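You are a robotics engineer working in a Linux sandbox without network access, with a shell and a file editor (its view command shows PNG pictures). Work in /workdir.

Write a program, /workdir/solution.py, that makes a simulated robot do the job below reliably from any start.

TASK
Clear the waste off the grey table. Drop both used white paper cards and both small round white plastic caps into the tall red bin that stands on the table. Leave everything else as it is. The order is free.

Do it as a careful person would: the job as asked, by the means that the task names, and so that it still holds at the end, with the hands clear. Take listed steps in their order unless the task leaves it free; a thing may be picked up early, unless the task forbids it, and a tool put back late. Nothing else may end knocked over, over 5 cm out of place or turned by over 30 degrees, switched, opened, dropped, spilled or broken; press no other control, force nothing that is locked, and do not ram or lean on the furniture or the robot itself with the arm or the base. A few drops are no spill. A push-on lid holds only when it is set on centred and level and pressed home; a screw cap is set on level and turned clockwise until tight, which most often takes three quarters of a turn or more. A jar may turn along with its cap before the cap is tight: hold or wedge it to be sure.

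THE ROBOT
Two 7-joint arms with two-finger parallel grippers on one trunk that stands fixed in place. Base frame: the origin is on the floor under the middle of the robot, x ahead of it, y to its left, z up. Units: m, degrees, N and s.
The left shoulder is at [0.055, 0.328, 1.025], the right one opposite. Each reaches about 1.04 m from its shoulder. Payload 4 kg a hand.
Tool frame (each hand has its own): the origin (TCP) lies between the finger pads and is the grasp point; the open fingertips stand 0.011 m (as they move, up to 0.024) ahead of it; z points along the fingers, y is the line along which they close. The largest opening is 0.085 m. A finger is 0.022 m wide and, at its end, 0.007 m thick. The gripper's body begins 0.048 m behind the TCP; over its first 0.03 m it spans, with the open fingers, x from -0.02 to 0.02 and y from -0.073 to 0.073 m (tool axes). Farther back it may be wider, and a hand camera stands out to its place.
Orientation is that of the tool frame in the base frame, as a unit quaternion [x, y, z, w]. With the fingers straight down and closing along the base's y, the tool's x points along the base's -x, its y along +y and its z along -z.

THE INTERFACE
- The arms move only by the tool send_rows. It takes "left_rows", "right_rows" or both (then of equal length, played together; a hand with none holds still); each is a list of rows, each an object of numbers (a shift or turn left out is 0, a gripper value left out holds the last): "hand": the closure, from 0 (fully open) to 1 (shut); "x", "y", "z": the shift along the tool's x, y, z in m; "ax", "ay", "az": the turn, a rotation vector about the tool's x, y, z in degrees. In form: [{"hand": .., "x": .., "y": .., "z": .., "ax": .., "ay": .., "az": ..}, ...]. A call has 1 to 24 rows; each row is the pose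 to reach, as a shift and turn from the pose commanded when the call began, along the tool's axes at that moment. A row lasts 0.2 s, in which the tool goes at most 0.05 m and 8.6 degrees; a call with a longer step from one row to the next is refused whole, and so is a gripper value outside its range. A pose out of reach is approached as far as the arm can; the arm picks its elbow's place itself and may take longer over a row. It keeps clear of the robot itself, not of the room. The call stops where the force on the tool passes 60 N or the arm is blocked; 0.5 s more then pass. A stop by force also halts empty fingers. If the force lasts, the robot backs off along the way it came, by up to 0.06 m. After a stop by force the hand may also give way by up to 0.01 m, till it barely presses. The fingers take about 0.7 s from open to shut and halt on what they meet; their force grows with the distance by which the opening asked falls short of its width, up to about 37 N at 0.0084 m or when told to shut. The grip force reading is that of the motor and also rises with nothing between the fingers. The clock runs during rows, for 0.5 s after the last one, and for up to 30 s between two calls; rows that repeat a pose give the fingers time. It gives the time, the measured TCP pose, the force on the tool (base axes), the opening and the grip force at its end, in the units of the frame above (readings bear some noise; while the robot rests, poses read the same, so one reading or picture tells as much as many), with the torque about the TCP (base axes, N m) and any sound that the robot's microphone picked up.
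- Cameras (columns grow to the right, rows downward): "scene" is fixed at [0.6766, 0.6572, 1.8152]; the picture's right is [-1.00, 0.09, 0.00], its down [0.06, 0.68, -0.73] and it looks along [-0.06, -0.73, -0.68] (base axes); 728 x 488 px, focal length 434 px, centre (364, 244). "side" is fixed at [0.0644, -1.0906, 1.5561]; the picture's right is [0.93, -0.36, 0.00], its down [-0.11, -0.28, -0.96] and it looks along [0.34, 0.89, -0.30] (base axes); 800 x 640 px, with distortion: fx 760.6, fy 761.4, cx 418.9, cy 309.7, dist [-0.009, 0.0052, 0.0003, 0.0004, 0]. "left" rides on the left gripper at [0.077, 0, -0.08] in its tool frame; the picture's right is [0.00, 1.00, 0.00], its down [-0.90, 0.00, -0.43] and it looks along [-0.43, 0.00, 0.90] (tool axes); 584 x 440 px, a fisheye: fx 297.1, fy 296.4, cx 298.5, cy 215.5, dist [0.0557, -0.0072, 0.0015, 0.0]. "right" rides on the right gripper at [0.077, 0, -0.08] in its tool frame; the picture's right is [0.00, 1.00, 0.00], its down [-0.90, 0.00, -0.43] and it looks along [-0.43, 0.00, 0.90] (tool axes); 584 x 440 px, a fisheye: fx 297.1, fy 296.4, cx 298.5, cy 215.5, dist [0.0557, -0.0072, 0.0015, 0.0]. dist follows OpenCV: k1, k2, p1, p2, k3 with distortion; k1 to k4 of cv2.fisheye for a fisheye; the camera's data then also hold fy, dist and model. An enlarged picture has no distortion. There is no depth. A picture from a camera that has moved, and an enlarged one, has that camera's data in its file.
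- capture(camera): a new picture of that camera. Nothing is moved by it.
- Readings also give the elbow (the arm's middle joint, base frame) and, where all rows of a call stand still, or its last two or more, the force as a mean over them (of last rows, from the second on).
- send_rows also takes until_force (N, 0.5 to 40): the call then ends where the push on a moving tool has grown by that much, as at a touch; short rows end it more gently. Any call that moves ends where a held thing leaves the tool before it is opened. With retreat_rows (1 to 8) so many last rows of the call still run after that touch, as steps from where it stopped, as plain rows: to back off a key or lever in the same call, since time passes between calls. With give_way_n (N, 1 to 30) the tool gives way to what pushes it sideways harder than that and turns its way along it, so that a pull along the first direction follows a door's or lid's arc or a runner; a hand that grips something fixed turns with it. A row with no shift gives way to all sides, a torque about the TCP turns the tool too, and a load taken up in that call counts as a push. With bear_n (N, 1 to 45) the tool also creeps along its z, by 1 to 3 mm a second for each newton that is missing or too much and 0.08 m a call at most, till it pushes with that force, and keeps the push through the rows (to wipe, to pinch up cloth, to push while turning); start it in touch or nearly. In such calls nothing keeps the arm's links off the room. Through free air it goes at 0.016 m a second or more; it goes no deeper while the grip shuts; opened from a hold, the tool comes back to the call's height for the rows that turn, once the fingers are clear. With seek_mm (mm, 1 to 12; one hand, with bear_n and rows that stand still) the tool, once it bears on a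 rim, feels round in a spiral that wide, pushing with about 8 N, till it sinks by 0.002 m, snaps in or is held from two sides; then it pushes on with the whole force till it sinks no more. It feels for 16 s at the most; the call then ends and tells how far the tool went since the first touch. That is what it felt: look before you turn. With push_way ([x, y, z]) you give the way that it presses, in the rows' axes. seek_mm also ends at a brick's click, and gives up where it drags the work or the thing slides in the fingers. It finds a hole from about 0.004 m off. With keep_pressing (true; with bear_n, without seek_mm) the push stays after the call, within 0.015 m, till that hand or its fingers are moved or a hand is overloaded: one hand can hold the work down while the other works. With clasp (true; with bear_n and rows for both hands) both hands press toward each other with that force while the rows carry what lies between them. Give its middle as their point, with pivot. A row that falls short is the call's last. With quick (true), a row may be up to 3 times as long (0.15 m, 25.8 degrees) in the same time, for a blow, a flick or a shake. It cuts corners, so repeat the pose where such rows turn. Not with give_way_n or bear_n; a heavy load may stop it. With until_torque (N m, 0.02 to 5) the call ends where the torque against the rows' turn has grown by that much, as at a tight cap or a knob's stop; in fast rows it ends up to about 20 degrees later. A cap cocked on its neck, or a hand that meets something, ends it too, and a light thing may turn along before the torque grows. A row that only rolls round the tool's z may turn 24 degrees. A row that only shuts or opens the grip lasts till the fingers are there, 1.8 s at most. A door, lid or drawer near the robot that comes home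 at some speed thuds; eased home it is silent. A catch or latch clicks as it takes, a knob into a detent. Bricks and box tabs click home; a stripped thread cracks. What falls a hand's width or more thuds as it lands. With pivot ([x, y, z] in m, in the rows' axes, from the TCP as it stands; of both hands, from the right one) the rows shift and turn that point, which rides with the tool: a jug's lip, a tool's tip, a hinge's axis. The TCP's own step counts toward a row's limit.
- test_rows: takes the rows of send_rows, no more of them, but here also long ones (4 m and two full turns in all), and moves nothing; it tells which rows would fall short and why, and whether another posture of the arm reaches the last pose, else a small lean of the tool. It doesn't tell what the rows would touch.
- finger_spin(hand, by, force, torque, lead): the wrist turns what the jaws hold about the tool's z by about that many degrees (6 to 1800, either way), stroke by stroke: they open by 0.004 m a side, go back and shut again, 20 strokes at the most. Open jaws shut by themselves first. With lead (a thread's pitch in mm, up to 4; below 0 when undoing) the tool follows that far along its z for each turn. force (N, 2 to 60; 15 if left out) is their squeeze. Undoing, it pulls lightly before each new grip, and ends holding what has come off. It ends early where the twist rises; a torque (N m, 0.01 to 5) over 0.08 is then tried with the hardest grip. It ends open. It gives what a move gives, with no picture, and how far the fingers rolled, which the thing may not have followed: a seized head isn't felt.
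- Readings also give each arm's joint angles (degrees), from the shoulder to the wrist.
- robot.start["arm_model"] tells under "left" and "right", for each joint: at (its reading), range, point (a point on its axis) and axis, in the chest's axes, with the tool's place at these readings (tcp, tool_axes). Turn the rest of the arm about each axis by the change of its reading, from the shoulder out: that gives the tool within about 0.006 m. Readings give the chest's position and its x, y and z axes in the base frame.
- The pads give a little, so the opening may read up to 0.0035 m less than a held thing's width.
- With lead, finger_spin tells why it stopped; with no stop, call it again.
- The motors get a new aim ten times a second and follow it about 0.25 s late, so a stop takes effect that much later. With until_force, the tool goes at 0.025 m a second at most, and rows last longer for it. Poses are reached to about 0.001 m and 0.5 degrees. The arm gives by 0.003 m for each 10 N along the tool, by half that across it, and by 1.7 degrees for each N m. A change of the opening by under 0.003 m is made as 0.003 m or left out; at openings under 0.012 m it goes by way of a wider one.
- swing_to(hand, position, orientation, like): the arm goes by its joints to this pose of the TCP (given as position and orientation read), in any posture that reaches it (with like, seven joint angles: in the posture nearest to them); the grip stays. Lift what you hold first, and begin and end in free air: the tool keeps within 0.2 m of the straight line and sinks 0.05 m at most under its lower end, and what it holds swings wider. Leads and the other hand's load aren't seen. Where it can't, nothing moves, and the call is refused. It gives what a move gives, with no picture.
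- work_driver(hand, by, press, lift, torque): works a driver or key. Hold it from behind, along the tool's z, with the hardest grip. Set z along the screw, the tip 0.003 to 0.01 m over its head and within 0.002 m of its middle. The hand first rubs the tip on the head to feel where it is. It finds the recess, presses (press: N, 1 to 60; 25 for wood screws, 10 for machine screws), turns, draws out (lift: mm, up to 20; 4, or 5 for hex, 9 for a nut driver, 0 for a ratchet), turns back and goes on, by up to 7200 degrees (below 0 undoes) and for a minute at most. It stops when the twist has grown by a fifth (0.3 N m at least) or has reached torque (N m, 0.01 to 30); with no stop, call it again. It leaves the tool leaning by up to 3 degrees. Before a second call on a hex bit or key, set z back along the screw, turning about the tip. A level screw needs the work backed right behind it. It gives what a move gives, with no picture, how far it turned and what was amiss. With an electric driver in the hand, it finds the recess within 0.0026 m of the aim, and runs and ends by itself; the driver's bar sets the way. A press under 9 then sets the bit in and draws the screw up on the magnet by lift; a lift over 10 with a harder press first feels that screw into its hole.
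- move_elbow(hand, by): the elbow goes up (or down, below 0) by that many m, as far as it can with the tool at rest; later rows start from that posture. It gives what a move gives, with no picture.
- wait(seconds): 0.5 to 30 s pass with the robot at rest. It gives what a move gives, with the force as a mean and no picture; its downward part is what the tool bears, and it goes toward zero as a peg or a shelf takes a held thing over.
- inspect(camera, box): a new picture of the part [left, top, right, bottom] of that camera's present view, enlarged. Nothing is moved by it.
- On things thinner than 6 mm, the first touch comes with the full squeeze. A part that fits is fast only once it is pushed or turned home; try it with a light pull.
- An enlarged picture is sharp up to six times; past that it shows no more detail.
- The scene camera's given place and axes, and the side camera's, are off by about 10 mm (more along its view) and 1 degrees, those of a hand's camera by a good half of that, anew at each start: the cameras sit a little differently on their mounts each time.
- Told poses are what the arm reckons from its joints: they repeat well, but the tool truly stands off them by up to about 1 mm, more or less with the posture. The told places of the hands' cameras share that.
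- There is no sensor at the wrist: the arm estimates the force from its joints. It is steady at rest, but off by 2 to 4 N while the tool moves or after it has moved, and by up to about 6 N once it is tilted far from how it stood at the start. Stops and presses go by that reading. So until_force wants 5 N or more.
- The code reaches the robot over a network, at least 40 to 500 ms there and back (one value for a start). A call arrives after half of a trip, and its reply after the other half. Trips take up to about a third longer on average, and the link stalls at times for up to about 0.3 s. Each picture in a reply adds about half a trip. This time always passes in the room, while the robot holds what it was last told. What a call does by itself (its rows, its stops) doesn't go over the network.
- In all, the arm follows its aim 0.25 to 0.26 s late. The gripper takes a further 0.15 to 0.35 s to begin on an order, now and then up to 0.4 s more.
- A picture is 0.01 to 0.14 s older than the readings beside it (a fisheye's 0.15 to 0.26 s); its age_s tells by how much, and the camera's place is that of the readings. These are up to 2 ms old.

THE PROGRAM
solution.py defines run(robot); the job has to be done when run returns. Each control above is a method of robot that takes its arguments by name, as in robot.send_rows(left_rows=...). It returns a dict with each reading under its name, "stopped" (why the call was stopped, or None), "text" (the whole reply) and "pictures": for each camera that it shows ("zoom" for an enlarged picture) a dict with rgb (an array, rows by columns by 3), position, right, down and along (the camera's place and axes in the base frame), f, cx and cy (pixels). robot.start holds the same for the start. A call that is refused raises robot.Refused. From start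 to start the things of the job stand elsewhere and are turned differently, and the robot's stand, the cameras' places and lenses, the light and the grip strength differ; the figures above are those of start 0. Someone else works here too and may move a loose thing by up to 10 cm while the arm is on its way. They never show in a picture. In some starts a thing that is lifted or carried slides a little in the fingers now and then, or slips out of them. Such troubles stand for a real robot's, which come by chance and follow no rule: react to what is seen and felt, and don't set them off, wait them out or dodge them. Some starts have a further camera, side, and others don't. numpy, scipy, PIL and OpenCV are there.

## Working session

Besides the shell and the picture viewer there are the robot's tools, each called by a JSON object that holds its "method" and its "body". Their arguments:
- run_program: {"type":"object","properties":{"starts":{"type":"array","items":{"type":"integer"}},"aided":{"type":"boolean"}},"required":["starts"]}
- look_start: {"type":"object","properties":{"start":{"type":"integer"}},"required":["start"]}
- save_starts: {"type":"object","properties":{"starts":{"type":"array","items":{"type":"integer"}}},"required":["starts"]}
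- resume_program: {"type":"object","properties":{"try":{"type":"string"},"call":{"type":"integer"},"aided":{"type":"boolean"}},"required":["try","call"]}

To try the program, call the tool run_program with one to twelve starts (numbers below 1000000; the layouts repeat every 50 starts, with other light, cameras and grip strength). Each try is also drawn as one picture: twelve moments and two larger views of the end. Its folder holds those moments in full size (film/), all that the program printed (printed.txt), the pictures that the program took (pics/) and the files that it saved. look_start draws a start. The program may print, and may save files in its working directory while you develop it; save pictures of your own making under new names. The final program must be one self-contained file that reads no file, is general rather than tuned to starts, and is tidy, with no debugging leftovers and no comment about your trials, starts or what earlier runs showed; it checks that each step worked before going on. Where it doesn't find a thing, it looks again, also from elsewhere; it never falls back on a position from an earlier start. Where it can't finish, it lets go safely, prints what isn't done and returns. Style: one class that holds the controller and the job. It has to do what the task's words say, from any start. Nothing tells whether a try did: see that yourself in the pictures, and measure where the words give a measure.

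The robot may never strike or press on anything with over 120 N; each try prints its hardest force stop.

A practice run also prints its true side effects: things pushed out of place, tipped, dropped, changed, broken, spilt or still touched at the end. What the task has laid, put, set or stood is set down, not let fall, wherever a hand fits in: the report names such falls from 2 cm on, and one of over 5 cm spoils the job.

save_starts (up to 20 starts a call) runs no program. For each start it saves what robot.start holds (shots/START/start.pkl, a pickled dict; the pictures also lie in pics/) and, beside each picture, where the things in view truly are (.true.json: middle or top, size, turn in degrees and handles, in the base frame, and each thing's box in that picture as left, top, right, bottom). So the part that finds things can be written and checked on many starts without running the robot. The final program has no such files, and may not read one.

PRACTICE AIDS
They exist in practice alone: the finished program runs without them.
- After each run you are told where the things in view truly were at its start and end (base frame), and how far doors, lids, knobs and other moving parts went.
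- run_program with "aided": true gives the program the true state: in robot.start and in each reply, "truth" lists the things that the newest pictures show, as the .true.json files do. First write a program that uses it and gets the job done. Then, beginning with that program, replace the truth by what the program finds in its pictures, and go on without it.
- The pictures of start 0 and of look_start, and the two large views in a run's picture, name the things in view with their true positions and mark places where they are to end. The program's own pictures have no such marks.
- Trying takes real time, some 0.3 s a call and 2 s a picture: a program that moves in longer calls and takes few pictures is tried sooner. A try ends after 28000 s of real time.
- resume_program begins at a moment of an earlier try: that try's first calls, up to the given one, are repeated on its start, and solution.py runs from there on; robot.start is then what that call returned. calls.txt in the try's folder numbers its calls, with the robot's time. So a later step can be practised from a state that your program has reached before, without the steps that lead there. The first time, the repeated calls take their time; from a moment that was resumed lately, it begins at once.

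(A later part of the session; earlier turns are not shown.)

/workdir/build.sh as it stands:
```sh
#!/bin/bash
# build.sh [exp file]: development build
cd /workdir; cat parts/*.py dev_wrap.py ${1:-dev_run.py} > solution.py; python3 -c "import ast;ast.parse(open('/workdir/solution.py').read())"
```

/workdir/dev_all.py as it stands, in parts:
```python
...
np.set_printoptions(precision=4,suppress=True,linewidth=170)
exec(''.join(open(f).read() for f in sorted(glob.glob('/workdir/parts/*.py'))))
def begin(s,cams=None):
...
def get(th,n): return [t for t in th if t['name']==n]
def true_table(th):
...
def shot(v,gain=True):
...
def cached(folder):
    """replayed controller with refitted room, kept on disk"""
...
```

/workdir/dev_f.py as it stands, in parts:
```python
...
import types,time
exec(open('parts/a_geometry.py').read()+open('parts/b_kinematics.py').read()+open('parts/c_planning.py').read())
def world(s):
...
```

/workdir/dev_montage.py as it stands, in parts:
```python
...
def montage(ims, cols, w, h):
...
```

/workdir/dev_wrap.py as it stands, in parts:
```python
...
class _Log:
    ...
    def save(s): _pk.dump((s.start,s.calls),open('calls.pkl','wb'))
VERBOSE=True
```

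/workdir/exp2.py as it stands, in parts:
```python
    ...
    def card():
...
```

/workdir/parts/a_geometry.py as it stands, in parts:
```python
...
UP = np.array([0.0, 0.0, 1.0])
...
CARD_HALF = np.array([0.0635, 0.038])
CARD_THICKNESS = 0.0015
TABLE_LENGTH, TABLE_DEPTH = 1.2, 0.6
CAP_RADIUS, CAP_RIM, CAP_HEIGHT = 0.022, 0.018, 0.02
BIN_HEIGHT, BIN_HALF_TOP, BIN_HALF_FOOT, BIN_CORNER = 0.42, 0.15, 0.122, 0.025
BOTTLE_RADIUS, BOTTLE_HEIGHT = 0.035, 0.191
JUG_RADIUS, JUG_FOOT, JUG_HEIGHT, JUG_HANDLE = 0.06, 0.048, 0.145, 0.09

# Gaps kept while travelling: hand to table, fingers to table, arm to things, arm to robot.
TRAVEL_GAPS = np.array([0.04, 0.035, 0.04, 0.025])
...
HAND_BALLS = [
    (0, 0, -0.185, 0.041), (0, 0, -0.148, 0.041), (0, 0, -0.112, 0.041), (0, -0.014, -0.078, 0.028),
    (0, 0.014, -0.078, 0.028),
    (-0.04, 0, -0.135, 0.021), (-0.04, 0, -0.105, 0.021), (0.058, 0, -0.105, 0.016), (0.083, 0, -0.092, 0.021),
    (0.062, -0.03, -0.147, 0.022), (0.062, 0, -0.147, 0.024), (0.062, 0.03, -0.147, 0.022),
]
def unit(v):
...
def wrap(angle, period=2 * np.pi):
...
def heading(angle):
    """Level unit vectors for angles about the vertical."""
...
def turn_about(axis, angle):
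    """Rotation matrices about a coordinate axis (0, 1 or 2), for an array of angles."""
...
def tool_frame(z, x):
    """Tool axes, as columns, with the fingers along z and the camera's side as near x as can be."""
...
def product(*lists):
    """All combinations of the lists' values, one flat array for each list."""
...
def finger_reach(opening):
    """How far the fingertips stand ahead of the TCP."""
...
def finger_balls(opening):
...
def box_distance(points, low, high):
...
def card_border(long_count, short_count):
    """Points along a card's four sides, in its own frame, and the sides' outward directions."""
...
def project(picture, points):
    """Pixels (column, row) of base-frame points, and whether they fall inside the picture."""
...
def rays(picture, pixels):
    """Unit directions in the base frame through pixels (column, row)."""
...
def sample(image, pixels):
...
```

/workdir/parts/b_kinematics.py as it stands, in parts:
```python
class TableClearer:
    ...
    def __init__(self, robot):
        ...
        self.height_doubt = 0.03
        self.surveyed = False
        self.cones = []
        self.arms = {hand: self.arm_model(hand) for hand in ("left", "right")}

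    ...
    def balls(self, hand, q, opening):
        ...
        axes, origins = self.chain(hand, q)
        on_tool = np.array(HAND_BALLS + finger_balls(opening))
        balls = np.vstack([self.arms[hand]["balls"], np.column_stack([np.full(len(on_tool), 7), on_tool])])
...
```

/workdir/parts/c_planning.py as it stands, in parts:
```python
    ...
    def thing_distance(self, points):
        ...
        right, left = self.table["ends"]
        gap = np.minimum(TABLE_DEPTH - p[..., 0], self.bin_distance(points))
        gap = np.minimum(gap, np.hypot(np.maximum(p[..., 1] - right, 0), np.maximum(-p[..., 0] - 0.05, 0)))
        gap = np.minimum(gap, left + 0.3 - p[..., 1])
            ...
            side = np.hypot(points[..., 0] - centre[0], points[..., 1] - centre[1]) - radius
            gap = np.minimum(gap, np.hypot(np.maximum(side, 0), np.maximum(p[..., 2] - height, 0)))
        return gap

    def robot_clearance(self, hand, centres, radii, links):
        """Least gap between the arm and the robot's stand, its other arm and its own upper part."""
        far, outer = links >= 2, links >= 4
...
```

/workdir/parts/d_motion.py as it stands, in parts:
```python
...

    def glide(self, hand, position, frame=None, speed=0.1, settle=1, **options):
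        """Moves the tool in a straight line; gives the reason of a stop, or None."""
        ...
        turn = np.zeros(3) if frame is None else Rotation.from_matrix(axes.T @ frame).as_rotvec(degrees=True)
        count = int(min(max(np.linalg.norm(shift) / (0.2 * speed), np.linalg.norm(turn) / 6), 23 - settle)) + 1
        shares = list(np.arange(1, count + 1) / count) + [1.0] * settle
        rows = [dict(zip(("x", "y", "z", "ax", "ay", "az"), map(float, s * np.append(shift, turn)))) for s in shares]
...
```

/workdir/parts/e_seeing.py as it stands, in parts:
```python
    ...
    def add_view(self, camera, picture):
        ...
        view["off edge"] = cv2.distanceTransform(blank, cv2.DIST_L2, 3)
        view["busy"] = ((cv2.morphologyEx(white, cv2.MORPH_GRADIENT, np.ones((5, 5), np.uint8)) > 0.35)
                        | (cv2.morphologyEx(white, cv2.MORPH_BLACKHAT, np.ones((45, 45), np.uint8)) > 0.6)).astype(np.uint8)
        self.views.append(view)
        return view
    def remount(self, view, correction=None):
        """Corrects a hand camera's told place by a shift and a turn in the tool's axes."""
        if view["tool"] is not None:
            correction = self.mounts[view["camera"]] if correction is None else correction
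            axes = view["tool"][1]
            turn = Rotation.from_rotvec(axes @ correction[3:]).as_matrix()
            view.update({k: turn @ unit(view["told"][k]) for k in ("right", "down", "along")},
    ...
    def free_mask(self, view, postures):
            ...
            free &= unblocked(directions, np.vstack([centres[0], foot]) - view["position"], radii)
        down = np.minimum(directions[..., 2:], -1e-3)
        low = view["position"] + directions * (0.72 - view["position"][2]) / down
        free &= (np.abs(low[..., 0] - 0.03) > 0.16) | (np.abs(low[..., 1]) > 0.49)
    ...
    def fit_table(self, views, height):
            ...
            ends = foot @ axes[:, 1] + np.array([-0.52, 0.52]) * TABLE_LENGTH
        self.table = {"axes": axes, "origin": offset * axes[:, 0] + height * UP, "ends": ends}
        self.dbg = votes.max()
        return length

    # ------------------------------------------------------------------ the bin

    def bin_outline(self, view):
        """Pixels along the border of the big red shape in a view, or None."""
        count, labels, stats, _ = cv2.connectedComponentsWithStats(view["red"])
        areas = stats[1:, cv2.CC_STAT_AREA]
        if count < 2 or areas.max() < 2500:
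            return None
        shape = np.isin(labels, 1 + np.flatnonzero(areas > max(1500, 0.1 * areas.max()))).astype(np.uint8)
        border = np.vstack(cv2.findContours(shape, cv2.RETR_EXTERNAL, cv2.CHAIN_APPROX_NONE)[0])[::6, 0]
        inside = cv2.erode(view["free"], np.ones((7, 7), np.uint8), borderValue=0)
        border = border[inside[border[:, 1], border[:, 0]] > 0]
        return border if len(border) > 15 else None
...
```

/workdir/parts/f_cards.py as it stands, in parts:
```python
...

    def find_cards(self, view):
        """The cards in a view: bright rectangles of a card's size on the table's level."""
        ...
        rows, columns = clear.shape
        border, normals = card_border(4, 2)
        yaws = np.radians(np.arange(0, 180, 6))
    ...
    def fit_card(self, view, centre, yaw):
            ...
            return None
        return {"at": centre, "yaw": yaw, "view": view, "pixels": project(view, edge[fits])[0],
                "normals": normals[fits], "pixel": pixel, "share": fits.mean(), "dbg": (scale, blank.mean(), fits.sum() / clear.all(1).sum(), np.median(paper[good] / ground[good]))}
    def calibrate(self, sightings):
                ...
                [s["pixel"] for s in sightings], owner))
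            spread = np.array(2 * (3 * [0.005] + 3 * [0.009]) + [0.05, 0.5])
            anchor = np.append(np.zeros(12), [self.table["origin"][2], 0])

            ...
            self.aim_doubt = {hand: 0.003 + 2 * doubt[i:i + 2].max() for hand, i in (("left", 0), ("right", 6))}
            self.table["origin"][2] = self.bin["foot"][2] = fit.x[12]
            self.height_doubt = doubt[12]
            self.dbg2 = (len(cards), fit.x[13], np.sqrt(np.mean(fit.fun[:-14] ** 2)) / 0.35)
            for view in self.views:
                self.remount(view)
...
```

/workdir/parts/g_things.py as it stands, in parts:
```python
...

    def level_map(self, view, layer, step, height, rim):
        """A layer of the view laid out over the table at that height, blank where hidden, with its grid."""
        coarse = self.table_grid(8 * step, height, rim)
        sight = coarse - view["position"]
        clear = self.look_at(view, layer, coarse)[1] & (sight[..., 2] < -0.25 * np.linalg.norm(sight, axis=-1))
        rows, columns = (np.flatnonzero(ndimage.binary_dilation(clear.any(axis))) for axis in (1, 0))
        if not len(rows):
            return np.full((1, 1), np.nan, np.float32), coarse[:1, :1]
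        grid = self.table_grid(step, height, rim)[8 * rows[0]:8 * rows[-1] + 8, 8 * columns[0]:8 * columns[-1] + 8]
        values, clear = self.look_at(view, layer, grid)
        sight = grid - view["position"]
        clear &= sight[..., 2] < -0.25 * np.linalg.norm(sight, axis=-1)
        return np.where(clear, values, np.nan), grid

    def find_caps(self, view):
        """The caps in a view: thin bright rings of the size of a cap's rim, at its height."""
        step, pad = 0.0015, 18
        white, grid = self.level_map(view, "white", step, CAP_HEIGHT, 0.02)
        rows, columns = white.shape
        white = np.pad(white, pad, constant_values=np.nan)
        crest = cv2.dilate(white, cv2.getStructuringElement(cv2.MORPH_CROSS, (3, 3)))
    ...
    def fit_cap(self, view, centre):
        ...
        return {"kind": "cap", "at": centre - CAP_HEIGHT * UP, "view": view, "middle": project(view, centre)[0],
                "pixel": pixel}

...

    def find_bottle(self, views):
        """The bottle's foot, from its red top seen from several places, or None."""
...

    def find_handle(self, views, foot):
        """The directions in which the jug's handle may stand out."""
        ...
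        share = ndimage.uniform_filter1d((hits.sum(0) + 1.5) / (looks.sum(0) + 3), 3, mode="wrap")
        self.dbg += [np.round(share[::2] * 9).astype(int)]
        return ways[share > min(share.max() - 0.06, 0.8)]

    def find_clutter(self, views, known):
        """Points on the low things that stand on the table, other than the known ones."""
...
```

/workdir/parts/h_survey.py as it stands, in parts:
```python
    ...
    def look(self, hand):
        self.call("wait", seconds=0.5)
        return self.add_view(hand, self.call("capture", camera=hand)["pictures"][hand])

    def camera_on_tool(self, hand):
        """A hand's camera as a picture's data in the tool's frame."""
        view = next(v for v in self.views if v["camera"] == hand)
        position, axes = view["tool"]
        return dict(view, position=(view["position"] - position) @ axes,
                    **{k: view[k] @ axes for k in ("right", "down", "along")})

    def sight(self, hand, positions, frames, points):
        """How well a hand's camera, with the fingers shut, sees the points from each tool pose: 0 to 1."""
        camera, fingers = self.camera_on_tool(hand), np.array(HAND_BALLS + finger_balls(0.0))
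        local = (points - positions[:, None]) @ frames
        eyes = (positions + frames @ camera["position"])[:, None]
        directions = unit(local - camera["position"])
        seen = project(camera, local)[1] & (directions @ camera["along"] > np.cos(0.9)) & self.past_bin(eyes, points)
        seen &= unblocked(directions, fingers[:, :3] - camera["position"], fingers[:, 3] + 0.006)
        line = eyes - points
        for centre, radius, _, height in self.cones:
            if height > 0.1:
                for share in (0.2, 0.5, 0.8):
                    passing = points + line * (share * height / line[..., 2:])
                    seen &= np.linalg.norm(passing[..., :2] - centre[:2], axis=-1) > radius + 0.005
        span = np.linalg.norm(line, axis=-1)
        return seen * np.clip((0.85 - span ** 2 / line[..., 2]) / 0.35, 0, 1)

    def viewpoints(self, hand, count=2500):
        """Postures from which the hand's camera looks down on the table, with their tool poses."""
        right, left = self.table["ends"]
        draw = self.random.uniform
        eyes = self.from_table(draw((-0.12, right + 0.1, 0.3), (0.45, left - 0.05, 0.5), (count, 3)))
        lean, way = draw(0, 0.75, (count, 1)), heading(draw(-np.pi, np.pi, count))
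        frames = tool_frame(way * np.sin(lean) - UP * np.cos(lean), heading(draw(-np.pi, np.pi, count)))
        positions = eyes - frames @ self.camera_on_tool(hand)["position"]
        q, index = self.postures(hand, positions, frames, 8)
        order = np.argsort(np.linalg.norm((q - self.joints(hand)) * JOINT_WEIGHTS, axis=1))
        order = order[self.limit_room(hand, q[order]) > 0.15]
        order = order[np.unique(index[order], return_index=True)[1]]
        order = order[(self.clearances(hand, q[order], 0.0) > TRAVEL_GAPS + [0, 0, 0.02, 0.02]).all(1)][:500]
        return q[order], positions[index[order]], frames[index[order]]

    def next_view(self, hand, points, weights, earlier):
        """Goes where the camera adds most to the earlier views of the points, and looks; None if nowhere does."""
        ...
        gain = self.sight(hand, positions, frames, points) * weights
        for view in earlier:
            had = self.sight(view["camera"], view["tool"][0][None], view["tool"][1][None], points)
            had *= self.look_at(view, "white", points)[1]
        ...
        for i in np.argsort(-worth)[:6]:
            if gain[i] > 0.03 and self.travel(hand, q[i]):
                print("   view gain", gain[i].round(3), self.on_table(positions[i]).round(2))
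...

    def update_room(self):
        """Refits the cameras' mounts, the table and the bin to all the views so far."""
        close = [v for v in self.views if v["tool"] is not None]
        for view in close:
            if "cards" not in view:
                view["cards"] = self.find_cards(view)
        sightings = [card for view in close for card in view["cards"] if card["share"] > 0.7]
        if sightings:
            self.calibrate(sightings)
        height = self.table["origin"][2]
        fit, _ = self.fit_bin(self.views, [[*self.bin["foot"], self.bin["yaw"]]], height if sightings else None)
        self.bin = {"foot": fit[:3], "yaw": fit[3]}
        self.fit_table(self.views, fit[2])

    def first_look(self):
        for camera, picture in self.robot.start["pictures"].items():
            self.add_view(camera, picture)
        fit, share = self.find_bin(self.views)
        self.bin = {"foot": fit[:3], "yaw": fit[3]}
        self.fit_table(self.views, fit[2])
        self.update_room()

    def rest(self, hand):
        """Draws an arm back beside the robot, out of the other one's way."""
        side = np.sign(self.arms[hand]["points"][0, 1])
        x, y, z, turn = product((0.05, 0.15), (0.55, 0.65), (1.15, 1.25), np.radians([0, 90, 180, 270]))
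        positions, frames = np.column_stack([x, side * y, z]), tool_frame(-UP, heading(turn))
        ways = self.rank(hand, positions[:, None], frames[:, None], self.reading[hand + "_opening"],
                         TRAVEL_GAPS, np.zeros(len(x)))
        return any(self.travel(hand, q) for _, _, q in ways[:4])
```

View /workdir/viz/a.png

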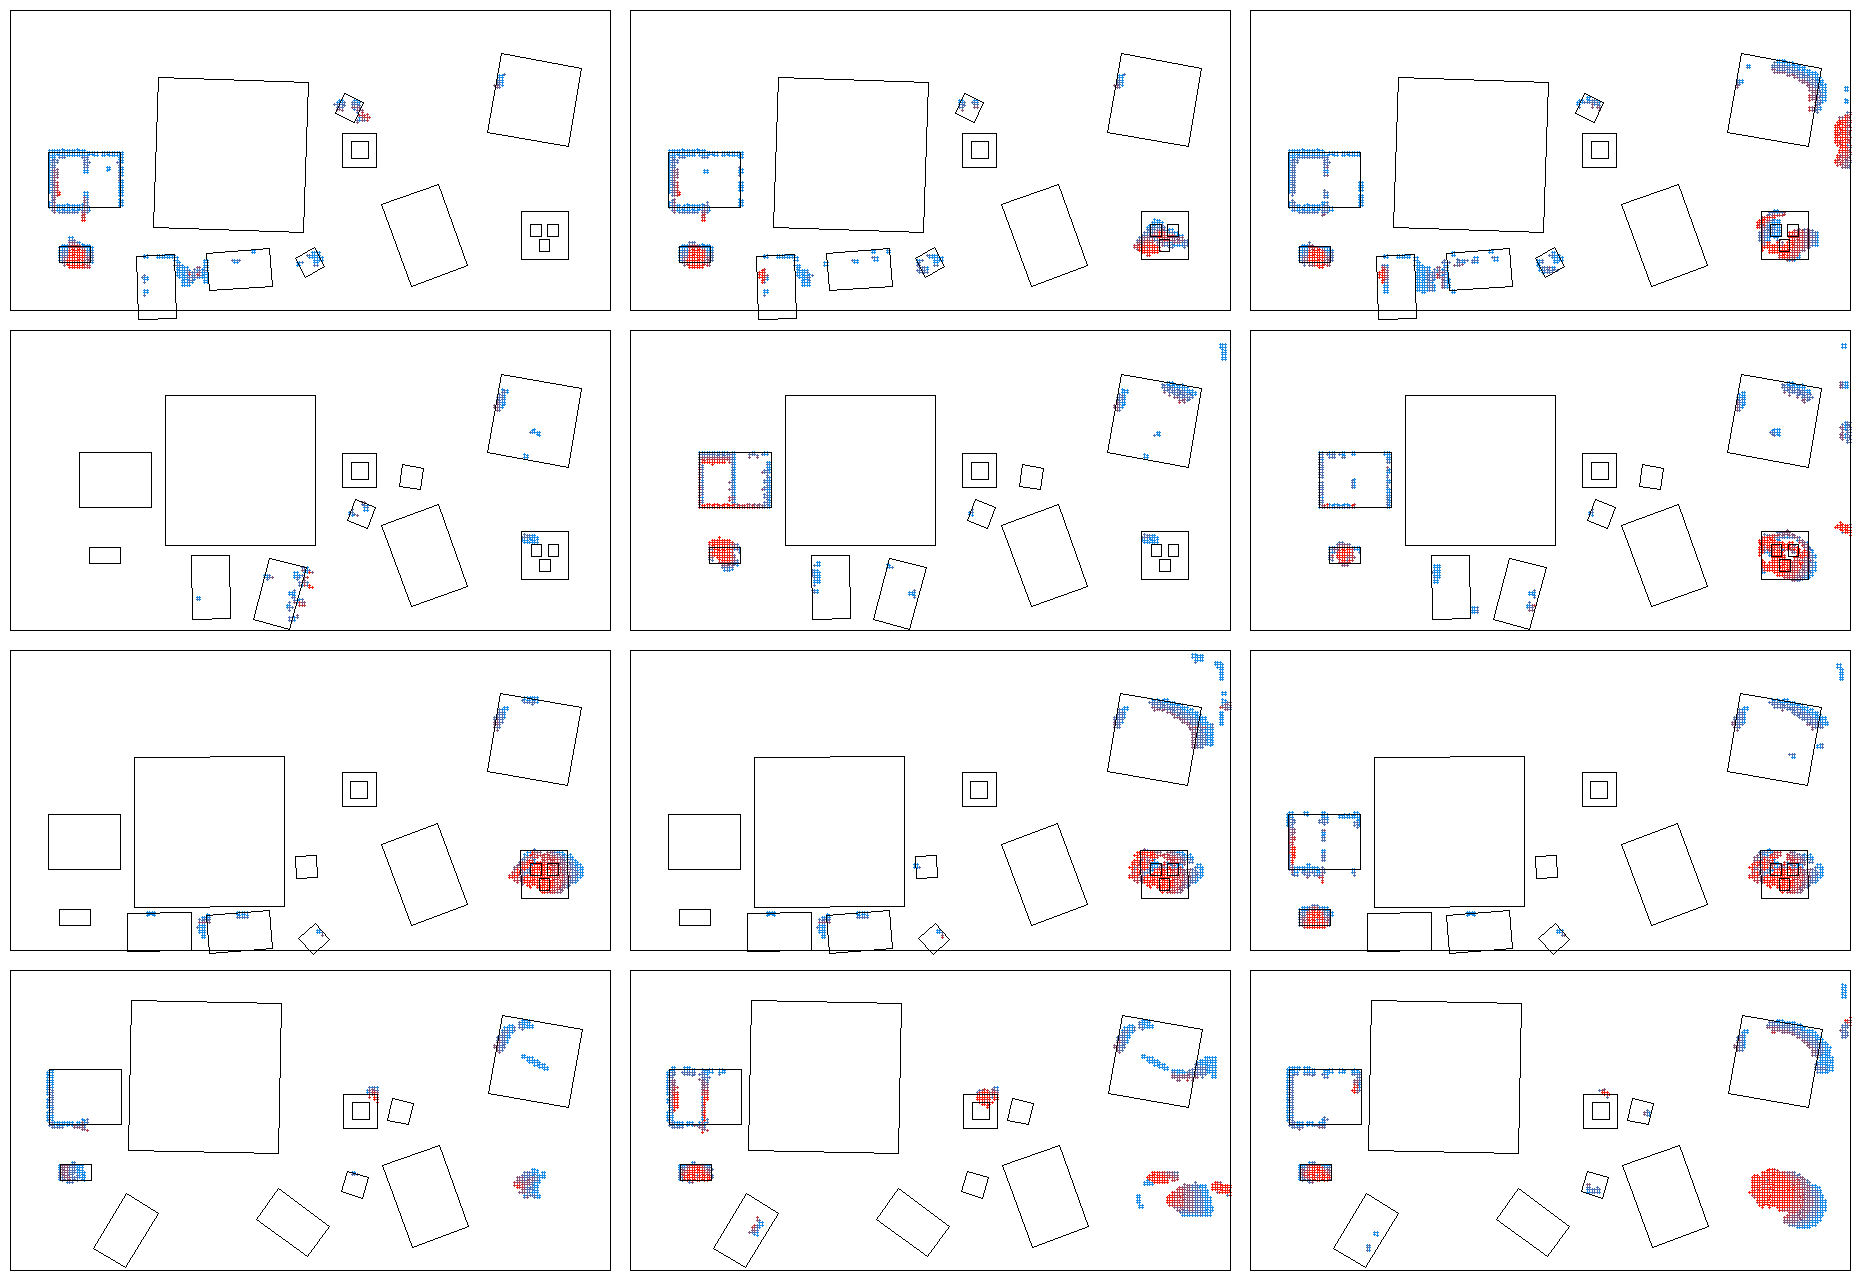

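```bash
cd /workdir && cat > dev_b3.py <<'E'
from dev_all import *
import dev_all
data=[];ims=[]
for s in (1,12,19,21):
    T,th=cached('runs/006_start%d'%s); b=get(th,'scrap bin')[0]; g=np.array([*b['centre'][:2],0.84,np.radians(b['yaw'])])
    # calibrate with true cards is not needed: use the fitted mounts, shifted by the height error
    dz=T.table['origin'][2]-0.84
    for v in T.views:
        if v['camera']=='right' and v['outline'] is not None:
            d=rays(v,v['outline']); o=np.tile(v['position']-dz*UP,(len(d),1))
            turn=turn_about(2,g[3]); oo,dd=(o-g[:3])@turn,d@turn
            t=np.linspace(0.05,1.2,1200); p=oo[:,None]+t[:,None]*dd[:,None]
            half=BIN_HALF_FOOT+(BIN_HALF_TOP-BIN_HALF_FOOT)*p[...,2]/BIN_HEIGHT-BIN_CORNER
            a,bb=np.abs(p[...,0])-half,np.abs(p[...,1])-half
            side=np.hypot(np.maximum(a,0),np.maximum(bb,0))+np.minimum(np.maximum(a,bb),0)-BIN_CORNER
            out=np.maximum(side,np.maximum(-p[...,2],p[...,2]-BIN_HEIGHT)); k=out.argmin(1); r=np.arange(len(d))
            data+=list(zip(p[r,k,2],out[r,k],np.minimum(a,bb)[r,k]))
data=np.array(data)
for lo,hi in ((-.1,.005),(.005,.03),(.03,.1),(.1,.2),(.2,.3),(.3,.38),(.38,.41),(.41,.5)):
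    for nm,m2 in (('corner',data[:,2]>-0.01),('side',data[:,2]<=-0.01)):
        m=(data[:,0]>=lo)&(data[:,0]<hi)&m2
        if m.sum()>5: print(lo,hi,nm,m.sum(),np.percentile(data[m,1],[10,50,90]).round(4))
T,th=cached('runs/006_start12'); 
for s in (12,19):
  T,th=cached('runs/006_start%d'%s)
  for v in T.views:
    if v['outline'] is not None and len(ims)<(6 if s==12 else 12):
        im=shot(v)
        for p in v['outline']: cv2.circle(im,tuple(map(int,p)),1,(0,255,0),-1)
        ims.append(im)
cv2.imwrite('viz/a.png',montage(ims,4,480,360))
E
time python3 dev_b3.py
```

```text
-0.1 0.005 corner 152 [-0.0033  0.002   0.006 ]
-0.1 0.005 side 508 [-0.0026  0.0015  0.0041]
0.005 0.03 corner 102 [-0.02   -0.003   0.0058]
0.005 0.03 side 119 [-0.0218 -0.0109 -0.0055]
0.03 0.1 corner 170 [-0.0173  0.0021  0.005 ]
0.03 0.1 side 24 [-0.0474 -0.0384 -0.0317]
0.1 0.2 corner 168 [-0.0041  0.0013  0.003 ]
0.1 0.2 side 59 [-0.1205 -0.1028 -0.0648]
0.2 0.3 corner 91 [-0.0032 -0.0001  0.0011]
0.2 0.3 side 17 [-0.1279 -0.0626 -0.0496]
0.3 0.38 corner 51 [-0.0026 -0.0008  0.1494]
0.3 0.38 side 16 [-0.0356  0.1295  0.1308]
real	0m1.216s
user	0m0.800s
sys	0m0.529s
```

View /workdir/viz/a.png

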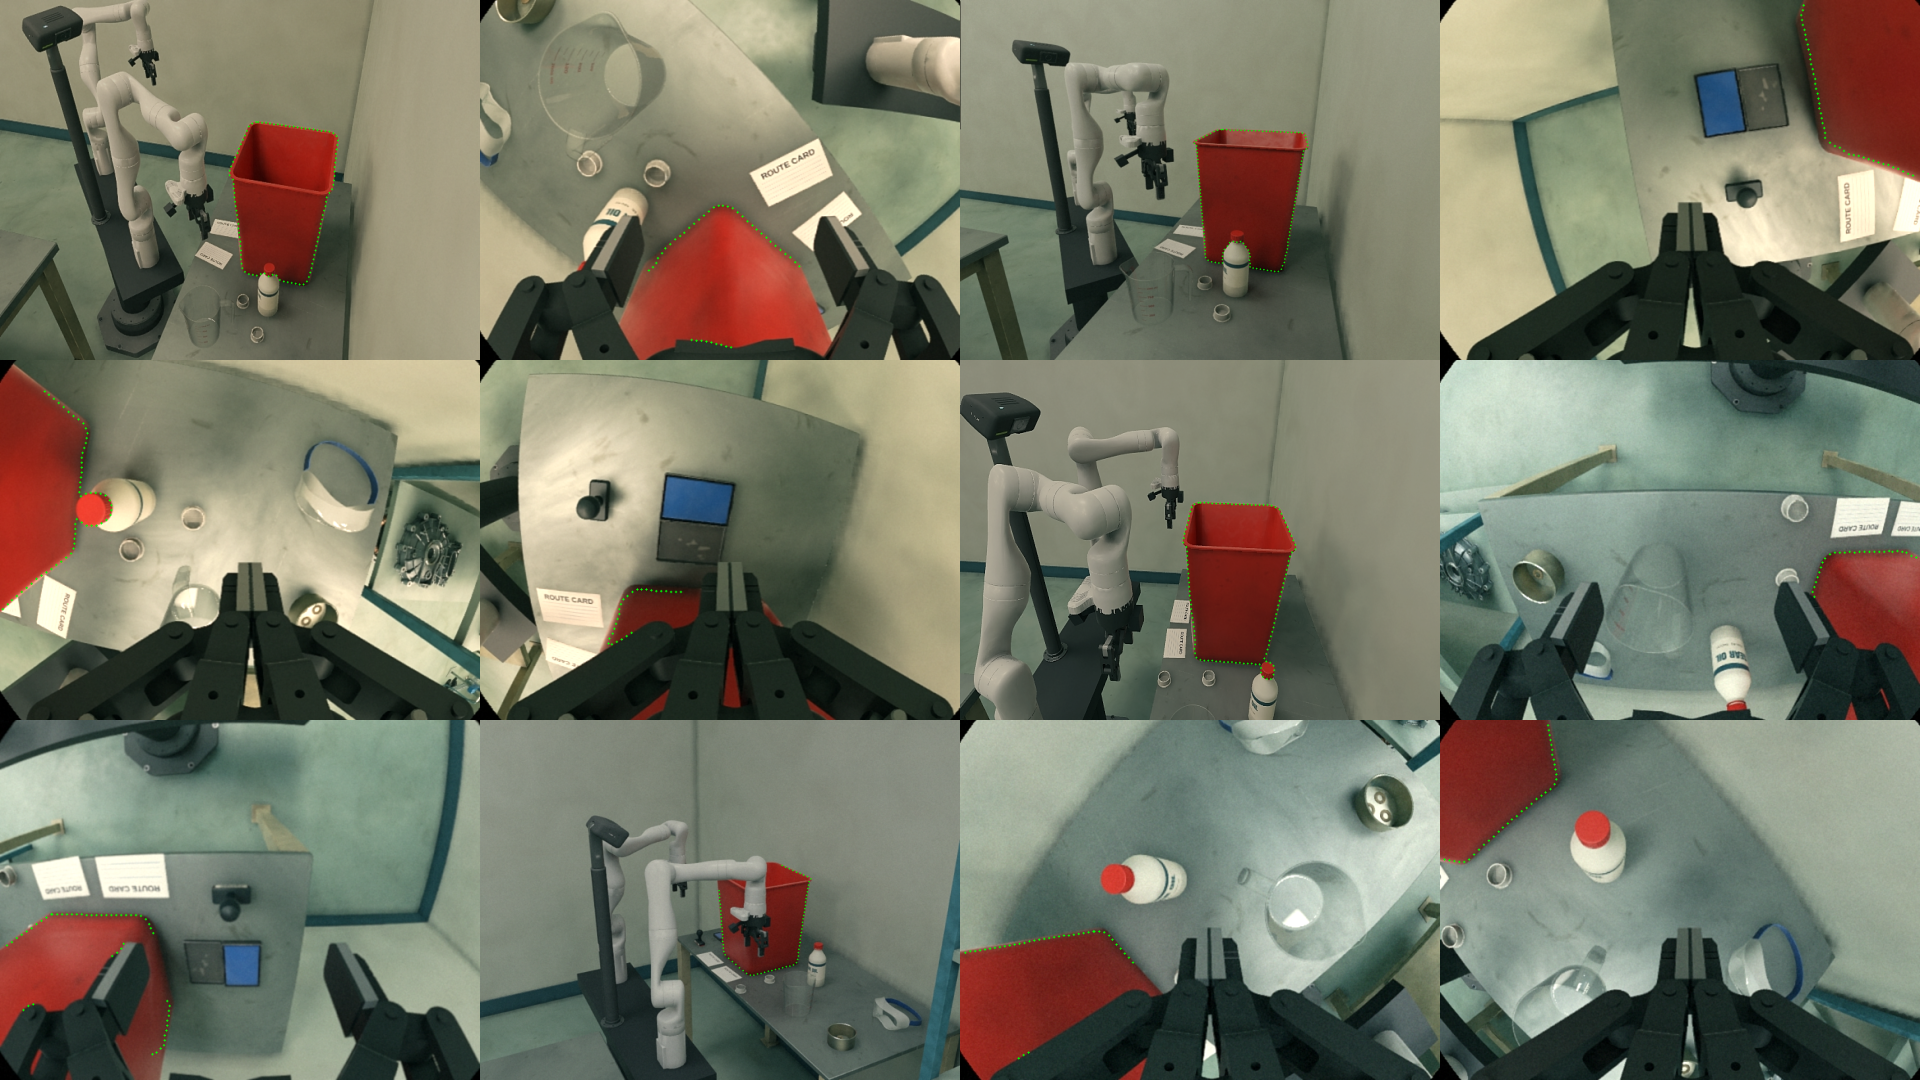

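```bash
cd /workdir && grep "view gain" runs/006_start12/printed.txt runs/006_start19/printed.txt | cut -d: -f2 | tr '\n' ';' ; python3 - <<'E'
import re
def edit(name,*pairs):
    p='/workdir/parts/'+name; s=open(p).read()
    for a,b in pairs:
        assert s.count(a)==1,(name,a,s.count(a))
        s=s.replace(a,b)
    open(p,'w').write(s)
open('/workdir/dev_edit.py','w').write('''def edit(name,*pairs):
    p='/workdir/parts/'+name; s=open(p).read()
    for a,b in pairs:
        assert s.count(a)==1,(name,a,s.count(a))
        s=s.replace(a,b)
    open(p,'w').write(s)
def swap(name,start,end,new):
    """replace from the line holding start up to (not including) end"""
    p='/workdir/parts/'+name; s=open(p).read()
    assert s.count(start)==1,(name,start,s.count(start))
    i=s.index(start); j=s.index(end,i) if end else len(s)
    open(p,'w').write(s[:i]+new+s[j:])
''')
import sys; sys.path.insert(0,'/workdir')
from dev_edit import *
edit('b_kinematics.py',
('''        self.surveyed = False
        self.cones = []
''','''        self.surveyed = self.felt = False
        self.bin = self.table = None
        self.cones, self.fixed_points, self.low_things = [], np.zeros((0, 3)), None
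        self.things = []
        self.loads = {"left": [], "right": []}
        self.binned = {"cap": 0, "card": 0}
'''),
("np.array(HAND_BALLS + finger_balls(opening))","np.array(HAND_BALLS + finger_balls(opening) + self.loads[hand])"))
edit('c_planning.py',
('''        gap = np.minimum(TABLE_DEPTH - p[..., 0], self.bin_distance(points))
''','''        gap = np.minimum(TABLE_DEPTH - p[..., 0], self.bin_distance(points) - (0.0 if self.surveyed else 0.03))
'''),
('''            gap = np.minimum(gap, np.hypot(np.maximum(side, 0), np.maximum(p[..., 2] - height, 0)))
''','''            gap = np.minimum(gap, np.hypot(np.maximum(side, 0), np.maximum(p[..., 2] - height, 0)))
        if self.low_things is not None:
            low = p[..., 2] < 0.24
            gap[low] = np.minimum(gap[low], self.low_things.query(points[low], distance_upper_bound=0.1)[0] - 0.005)
'''))
edit('e_seeing.py',
('''        down = np.minimum(directions[..., 2:], -1e-3)
''','''        if view["tool"] is not None:
            free[-len(free) // 12:] = False
        down = np.minimum(directions[..., 2:], -1e-3)
'''),
('''        view["busy"] = ((cv2.morphologyEx(white, cv2.MORPH_GRADIENT, np.ones((5, 5), np.uint8)) > 0.35)
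                        | (cv2.morphologyEx(white, cv2.MORPH_BLACKHAT, np.ones((45, 45), np.uint8)) > 0.6)).astype(np.uint8)
''',''),
('''        self.table = {"axes": axes, "origin": offset * axes[:, 0] + height * UP, "ends": ends}
        self.dbg = votes.max()
        return length
''','''        self.table = {"axes": axes, "origin": offset * axes[:, 0] + height * UP, "ends": ends}
        return length

    def refine_edge(self, views):
        """Fits the table's front edge closely to the edge pixels that lie along it."""
        places, along, lengths = (np.concatenate(parts) for parts in
                                  zip(*(self.edges_on_level(view, self.table["origin"][2]) for view in views)))
        for reach in (0.007, 0.004, 0.003):
            u, v, _ = self.on_table(places).T
            near = (np.abs(u) < reach) & (np.abs(along @ self.table["axes"][:, 0]) < 0.15) & (lengths < 0.002)
            if near.sum() < 100 or v[near].std() < 0.05:
                return
            slope, shift = np.polyfit(v[near], u[near], 1, w=1 / lengths[near])
            self.table["origin"] = self.from_table([shift, 0, 0])
            self.table["axes"] = self.table["axes"] @ turn_about(2, -slope)
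'''))
swap('f_cards.py','    def find_cards(self, view):','        border, normals = card_border(4, 2)','''    def level_map(self, view, layer, step, height, rim):
        """A layer of the view laid out over the table at that height, blank where hidden, with its grid."""
        def laid_out(grid):
            values, clear = self.look_at(view, layer, grid)
            return np.where(clear & (unit(grid - view["position"])[..., 2] < -0.25), values, np.nan), grid

        coarse, grid = laid_out(self.table_grid(8 * step, height, rim))
        rows, columns = (8 * np.flatnonzero(ndimage.binary_dilation(np.isfinite(coarse).any(axis))) for axis in (1, 0))
        if not len(rows):
            return coarse, grid
        return laid_out(self.table_grid(step, height, rim)[rows[0]:rows[-1] + 8, columns[0]:columns[-1] + 8])

    def find_cards(self, view, height=0.0):
        """The cards in a view: bright rectangles of a card's size on the table's level."""
        step, pad = 0.003, 28
        white, grid = self.level_map(view, "white", step, height + CARD_THICKNESS, 0.1)
        closed = cv2.morphologyEx(np.nan_to_num(white), cv2.MORPH_CLOSE, np.ones((4, 4), np.uint8))
        rows, columns = white.shape
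        white = np.pad(cv2.blur(closed, (2, 2)) + 0 * white, pad, constant_values=np.nan)
''')
edit('f_cards.py',
('''        return {"at": centre, "yaw": yaw, "view": view,''','''        return {"kind": "card", "at": centre, "yaw": yaw, "view": view,'''),
('''            spread = np.array(2 * (3 * [0.005] + 3 * [0.009]) + [0.05, 0.5])
''','''            spread = np.array(2 * (3 * [0.005] + 3 * [0.009]) + [0.0005 if self.felt else 0.05, 0.5])
'''),
('''            self.table["origin"][2] = self.bin["foot"][2] = fit.x[12]
            self.height_doubt = doubt[12]
            self.dbg2 = (len(cards), fit.x[13], np.sqrt(np.mean(fit.fun[:-14] ** 2)) / 0.35)
''','''            if not self.felt:
                self.table["origin"][2], self.height_doubt = fit.x[12], doubt[12]
'''))
swap('g_things.py','    def level_map(','    def find_caps','')
swap('g_things.py','    def find_bottle(','    def find_handle','''    def circle_votes(self, views, grid, radius, height):
        """For each place of the grid, how much edge the views show on a level circle above it."""
        corner, step = self.on_table(grid[0, 0]), np.linalg.norm(grid[1, 0] - grid[0, 0])
        sectors = np.zeros((12,) + grid.shape[:2], np.float32)
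        for view in views:
            places, along, lengths = self.edges_on_level(view, self.table["origin"][2] + height)
            votes = np.zeros_like(sectors)
            for inward in (np.cross(UP, along), np.cross(along, UP)):
                i, j = np.round((self.on_table(places + radius * inward) - corner)[:, :2].T / step).astype(int)
                k = np.floor(np.arctan2(inward[:, 1], inward[:, 0]) * 6 / np.pi).astype(int) % 12
                inside = (i >= 0) & (i < grid.shape[0]) & (j >= 0) & (j < grid.shape[1])
                np.add.at(votes, (k[inside], i[inside], j[inside]), np.minimum(lengths[inside], 0.003))
            sectors += np.clip(9 * ndimage.uniform_filter(votes, (1, 3, 3)) / (0.25 * radius), 0, 1)
        return ndimage.gaussian_filter(np.sqrt(sectors).mean(0) ** 2, 1)

    def find_bottle(self, views):
        """The foot of the bottle, a round body under a red top, or None."""
        grid = self.table_grid(0.003)
        top, red_votes = grid + UP * (BOTTLE_HEIGHT - 0.006), np.zeros(grid.shape[:2])
        for view in views:
            red, clear = self.look_at(view, "red", top)
            disc, wide = (cv2.blur(red.astype(np.float32), (size, size)) for size in (9, 23))
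            red_votes += clear * (1.3 * (disc - wide) - 0.5 * (1 - disc))
        body = sum(self.circle_votes(views, grid, BOTTLE_RADIUS - 0.001, height) for height in (0.003, 0.125))
        total = (red_votes + np.minimum(body, 3 * red_votes)) * (self.bin_distance(top) > 0.025)
        best = np.unravel_index(total.argmax(), total.shape)
        self.dbg = [total.max(), (total * (np.linalg.norm(grid - grid[best], axis=-1) > 0.04)).max()]
        return grid[best] if total.max() > 1.5 else None

    def find_jug(self, views):
        """The foot of the clear jug, where the circles of its rim and its bottom gather most edge, or None."""
        grid = self.table_grid(0.003)
        total = self.circle_votes(views, grid, JUG_RADIUS, JUG_HEIGHT) + self.circle_votes(views, grid, JUG_FOOT, 0.002)
        total *= self.bin_distance(grid + 0.05 * UP) > JUG_FOOT
        best = np.unravel_index(total.argmax(), total.shape)
        self.dbg += [total.max(), (total * (np.linalg.norm(grid - grid[best], axis=-1) > 0.04)).max()]
        return grid[best] if total.max() > 1.5 else None

''')
edit('g_things.py',('''        self.dbg += [np.round(share[::2] * 9).astype(int)]
''',''))
swap('g_things.py','    def find_clutter(',None,'''    def find_clutter(self, views):
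        """Points on the low things that stand on the table besides the waste, and above what is still unseen."""
        grid = np.stack([self.table_grid(0.005, height) for height in (0.008, 0.025, 0.042, 0.059, 0.076)])
        hits, looks = np.zeros(grid.shape[:-1]), np.zeros(grid.shape[:-1])
        other = self.bin_distance(grid[0]) > 0.025
        for centre, radius, _, _ in self.cones:
            other &= np.linalg.norm((grid[0] - centre)[..., :2], axis=-1) > radius + 0.018
        for view in views:
            white, clear = self.look_at(view, "white", grid)
            if clear[0].any():
                pixels = project(view, grid)[0]
                steep, sunk = (sample(cv2.morphologyEx(view["white"], kind, np.ones((size, size), np.uint8)), pixels)
                               for kind, size in ((cv2.MORPH_GRADIENT, 5), (cv2.MORPH_BLACKHAT, 45)))
                dark = white < np.median(white[0][clear[0]]) - 0.25
                hits, looks = hits + clear * ((steep > 0.35) | dark & (sunk > 0.6)), looks + clear
            for seen in view["seen"]:
                other &= self.waste_distance(seen, grid[0]) > 0.012
        solid = (hits >= 2) & (hits > 0.78 * looks)
        solid[0] = ndimage.binary_opening(solid[0] & other & (self.on_table(grid[0])[..., 0] > 0.02), np.ones((2, 2)))
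        for level in range(1, len(solid)):
            solid[level] &= ndimage.binary_dilation(solid[level - 1])
        unseen = ndimage.binary_opening(other & (looks[0] < 2), np.ones((7, 7)))
        return np.vstack([grid[solid], grid[2::2, ::3, ::3][:, unseen[::3, ::3]].reshape(-1, 3)])

    @staticmethod
    def waste_distance(thing, points):
        """Level distance from points to a card or a cap."""
        if thing["kind"] == "cap":
            return np.linalg.norm((points - thing["at"])[..., :2], axis=-1) - CAP_RADIUS
        return box_distance(((points - thing["at"]) @ turn_about(2, thing["yaw"]))[..., :2], -CARD_HALF, CARD_HALF)

    def map_obstacles(self):
        """Works out from all the close views where the things stand that have to be left alone."""
        views = [v for v in self.views if v["tool"] is not None]
        bottle, jug = self.find_bottle(views), self.find_jug(views)
        self.cones, points = [], []
        if bottle is not None:
            self.cones += [(bottle, BOTTLE_RADIUS, BOTTLE_RADIUS, 0.15), (bottle, 0.045, 0.019, BOTTLE_HEIGHT)]
        if jug is not None:
            self.cones.append((jug, JUG_FOOT, JUG_RADIUS, JUG_HEIGHT))
            ways = self.find_handle(views, jug)
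            bars = [(JUG_HANDLE + 0.003, z) for z in np.arange(0.035, 0.13, 0.015)] + [(0.075, 0.127), (-0.07, 0.142)]
            points = [jug + out * ways + z * UP for out, z in bars]
        self.fixed_points = np.vstack(points + [self.find_clutter(views)])
        self.tall_things_found = bottle is not None and jug is not None
        self.avoid()

    def avoid(self, but=None):
        """Makes the planner keep clear of the low things and of the waste, except for one piece."""
        points = [self.fixed_points]
        for thing in self.things:
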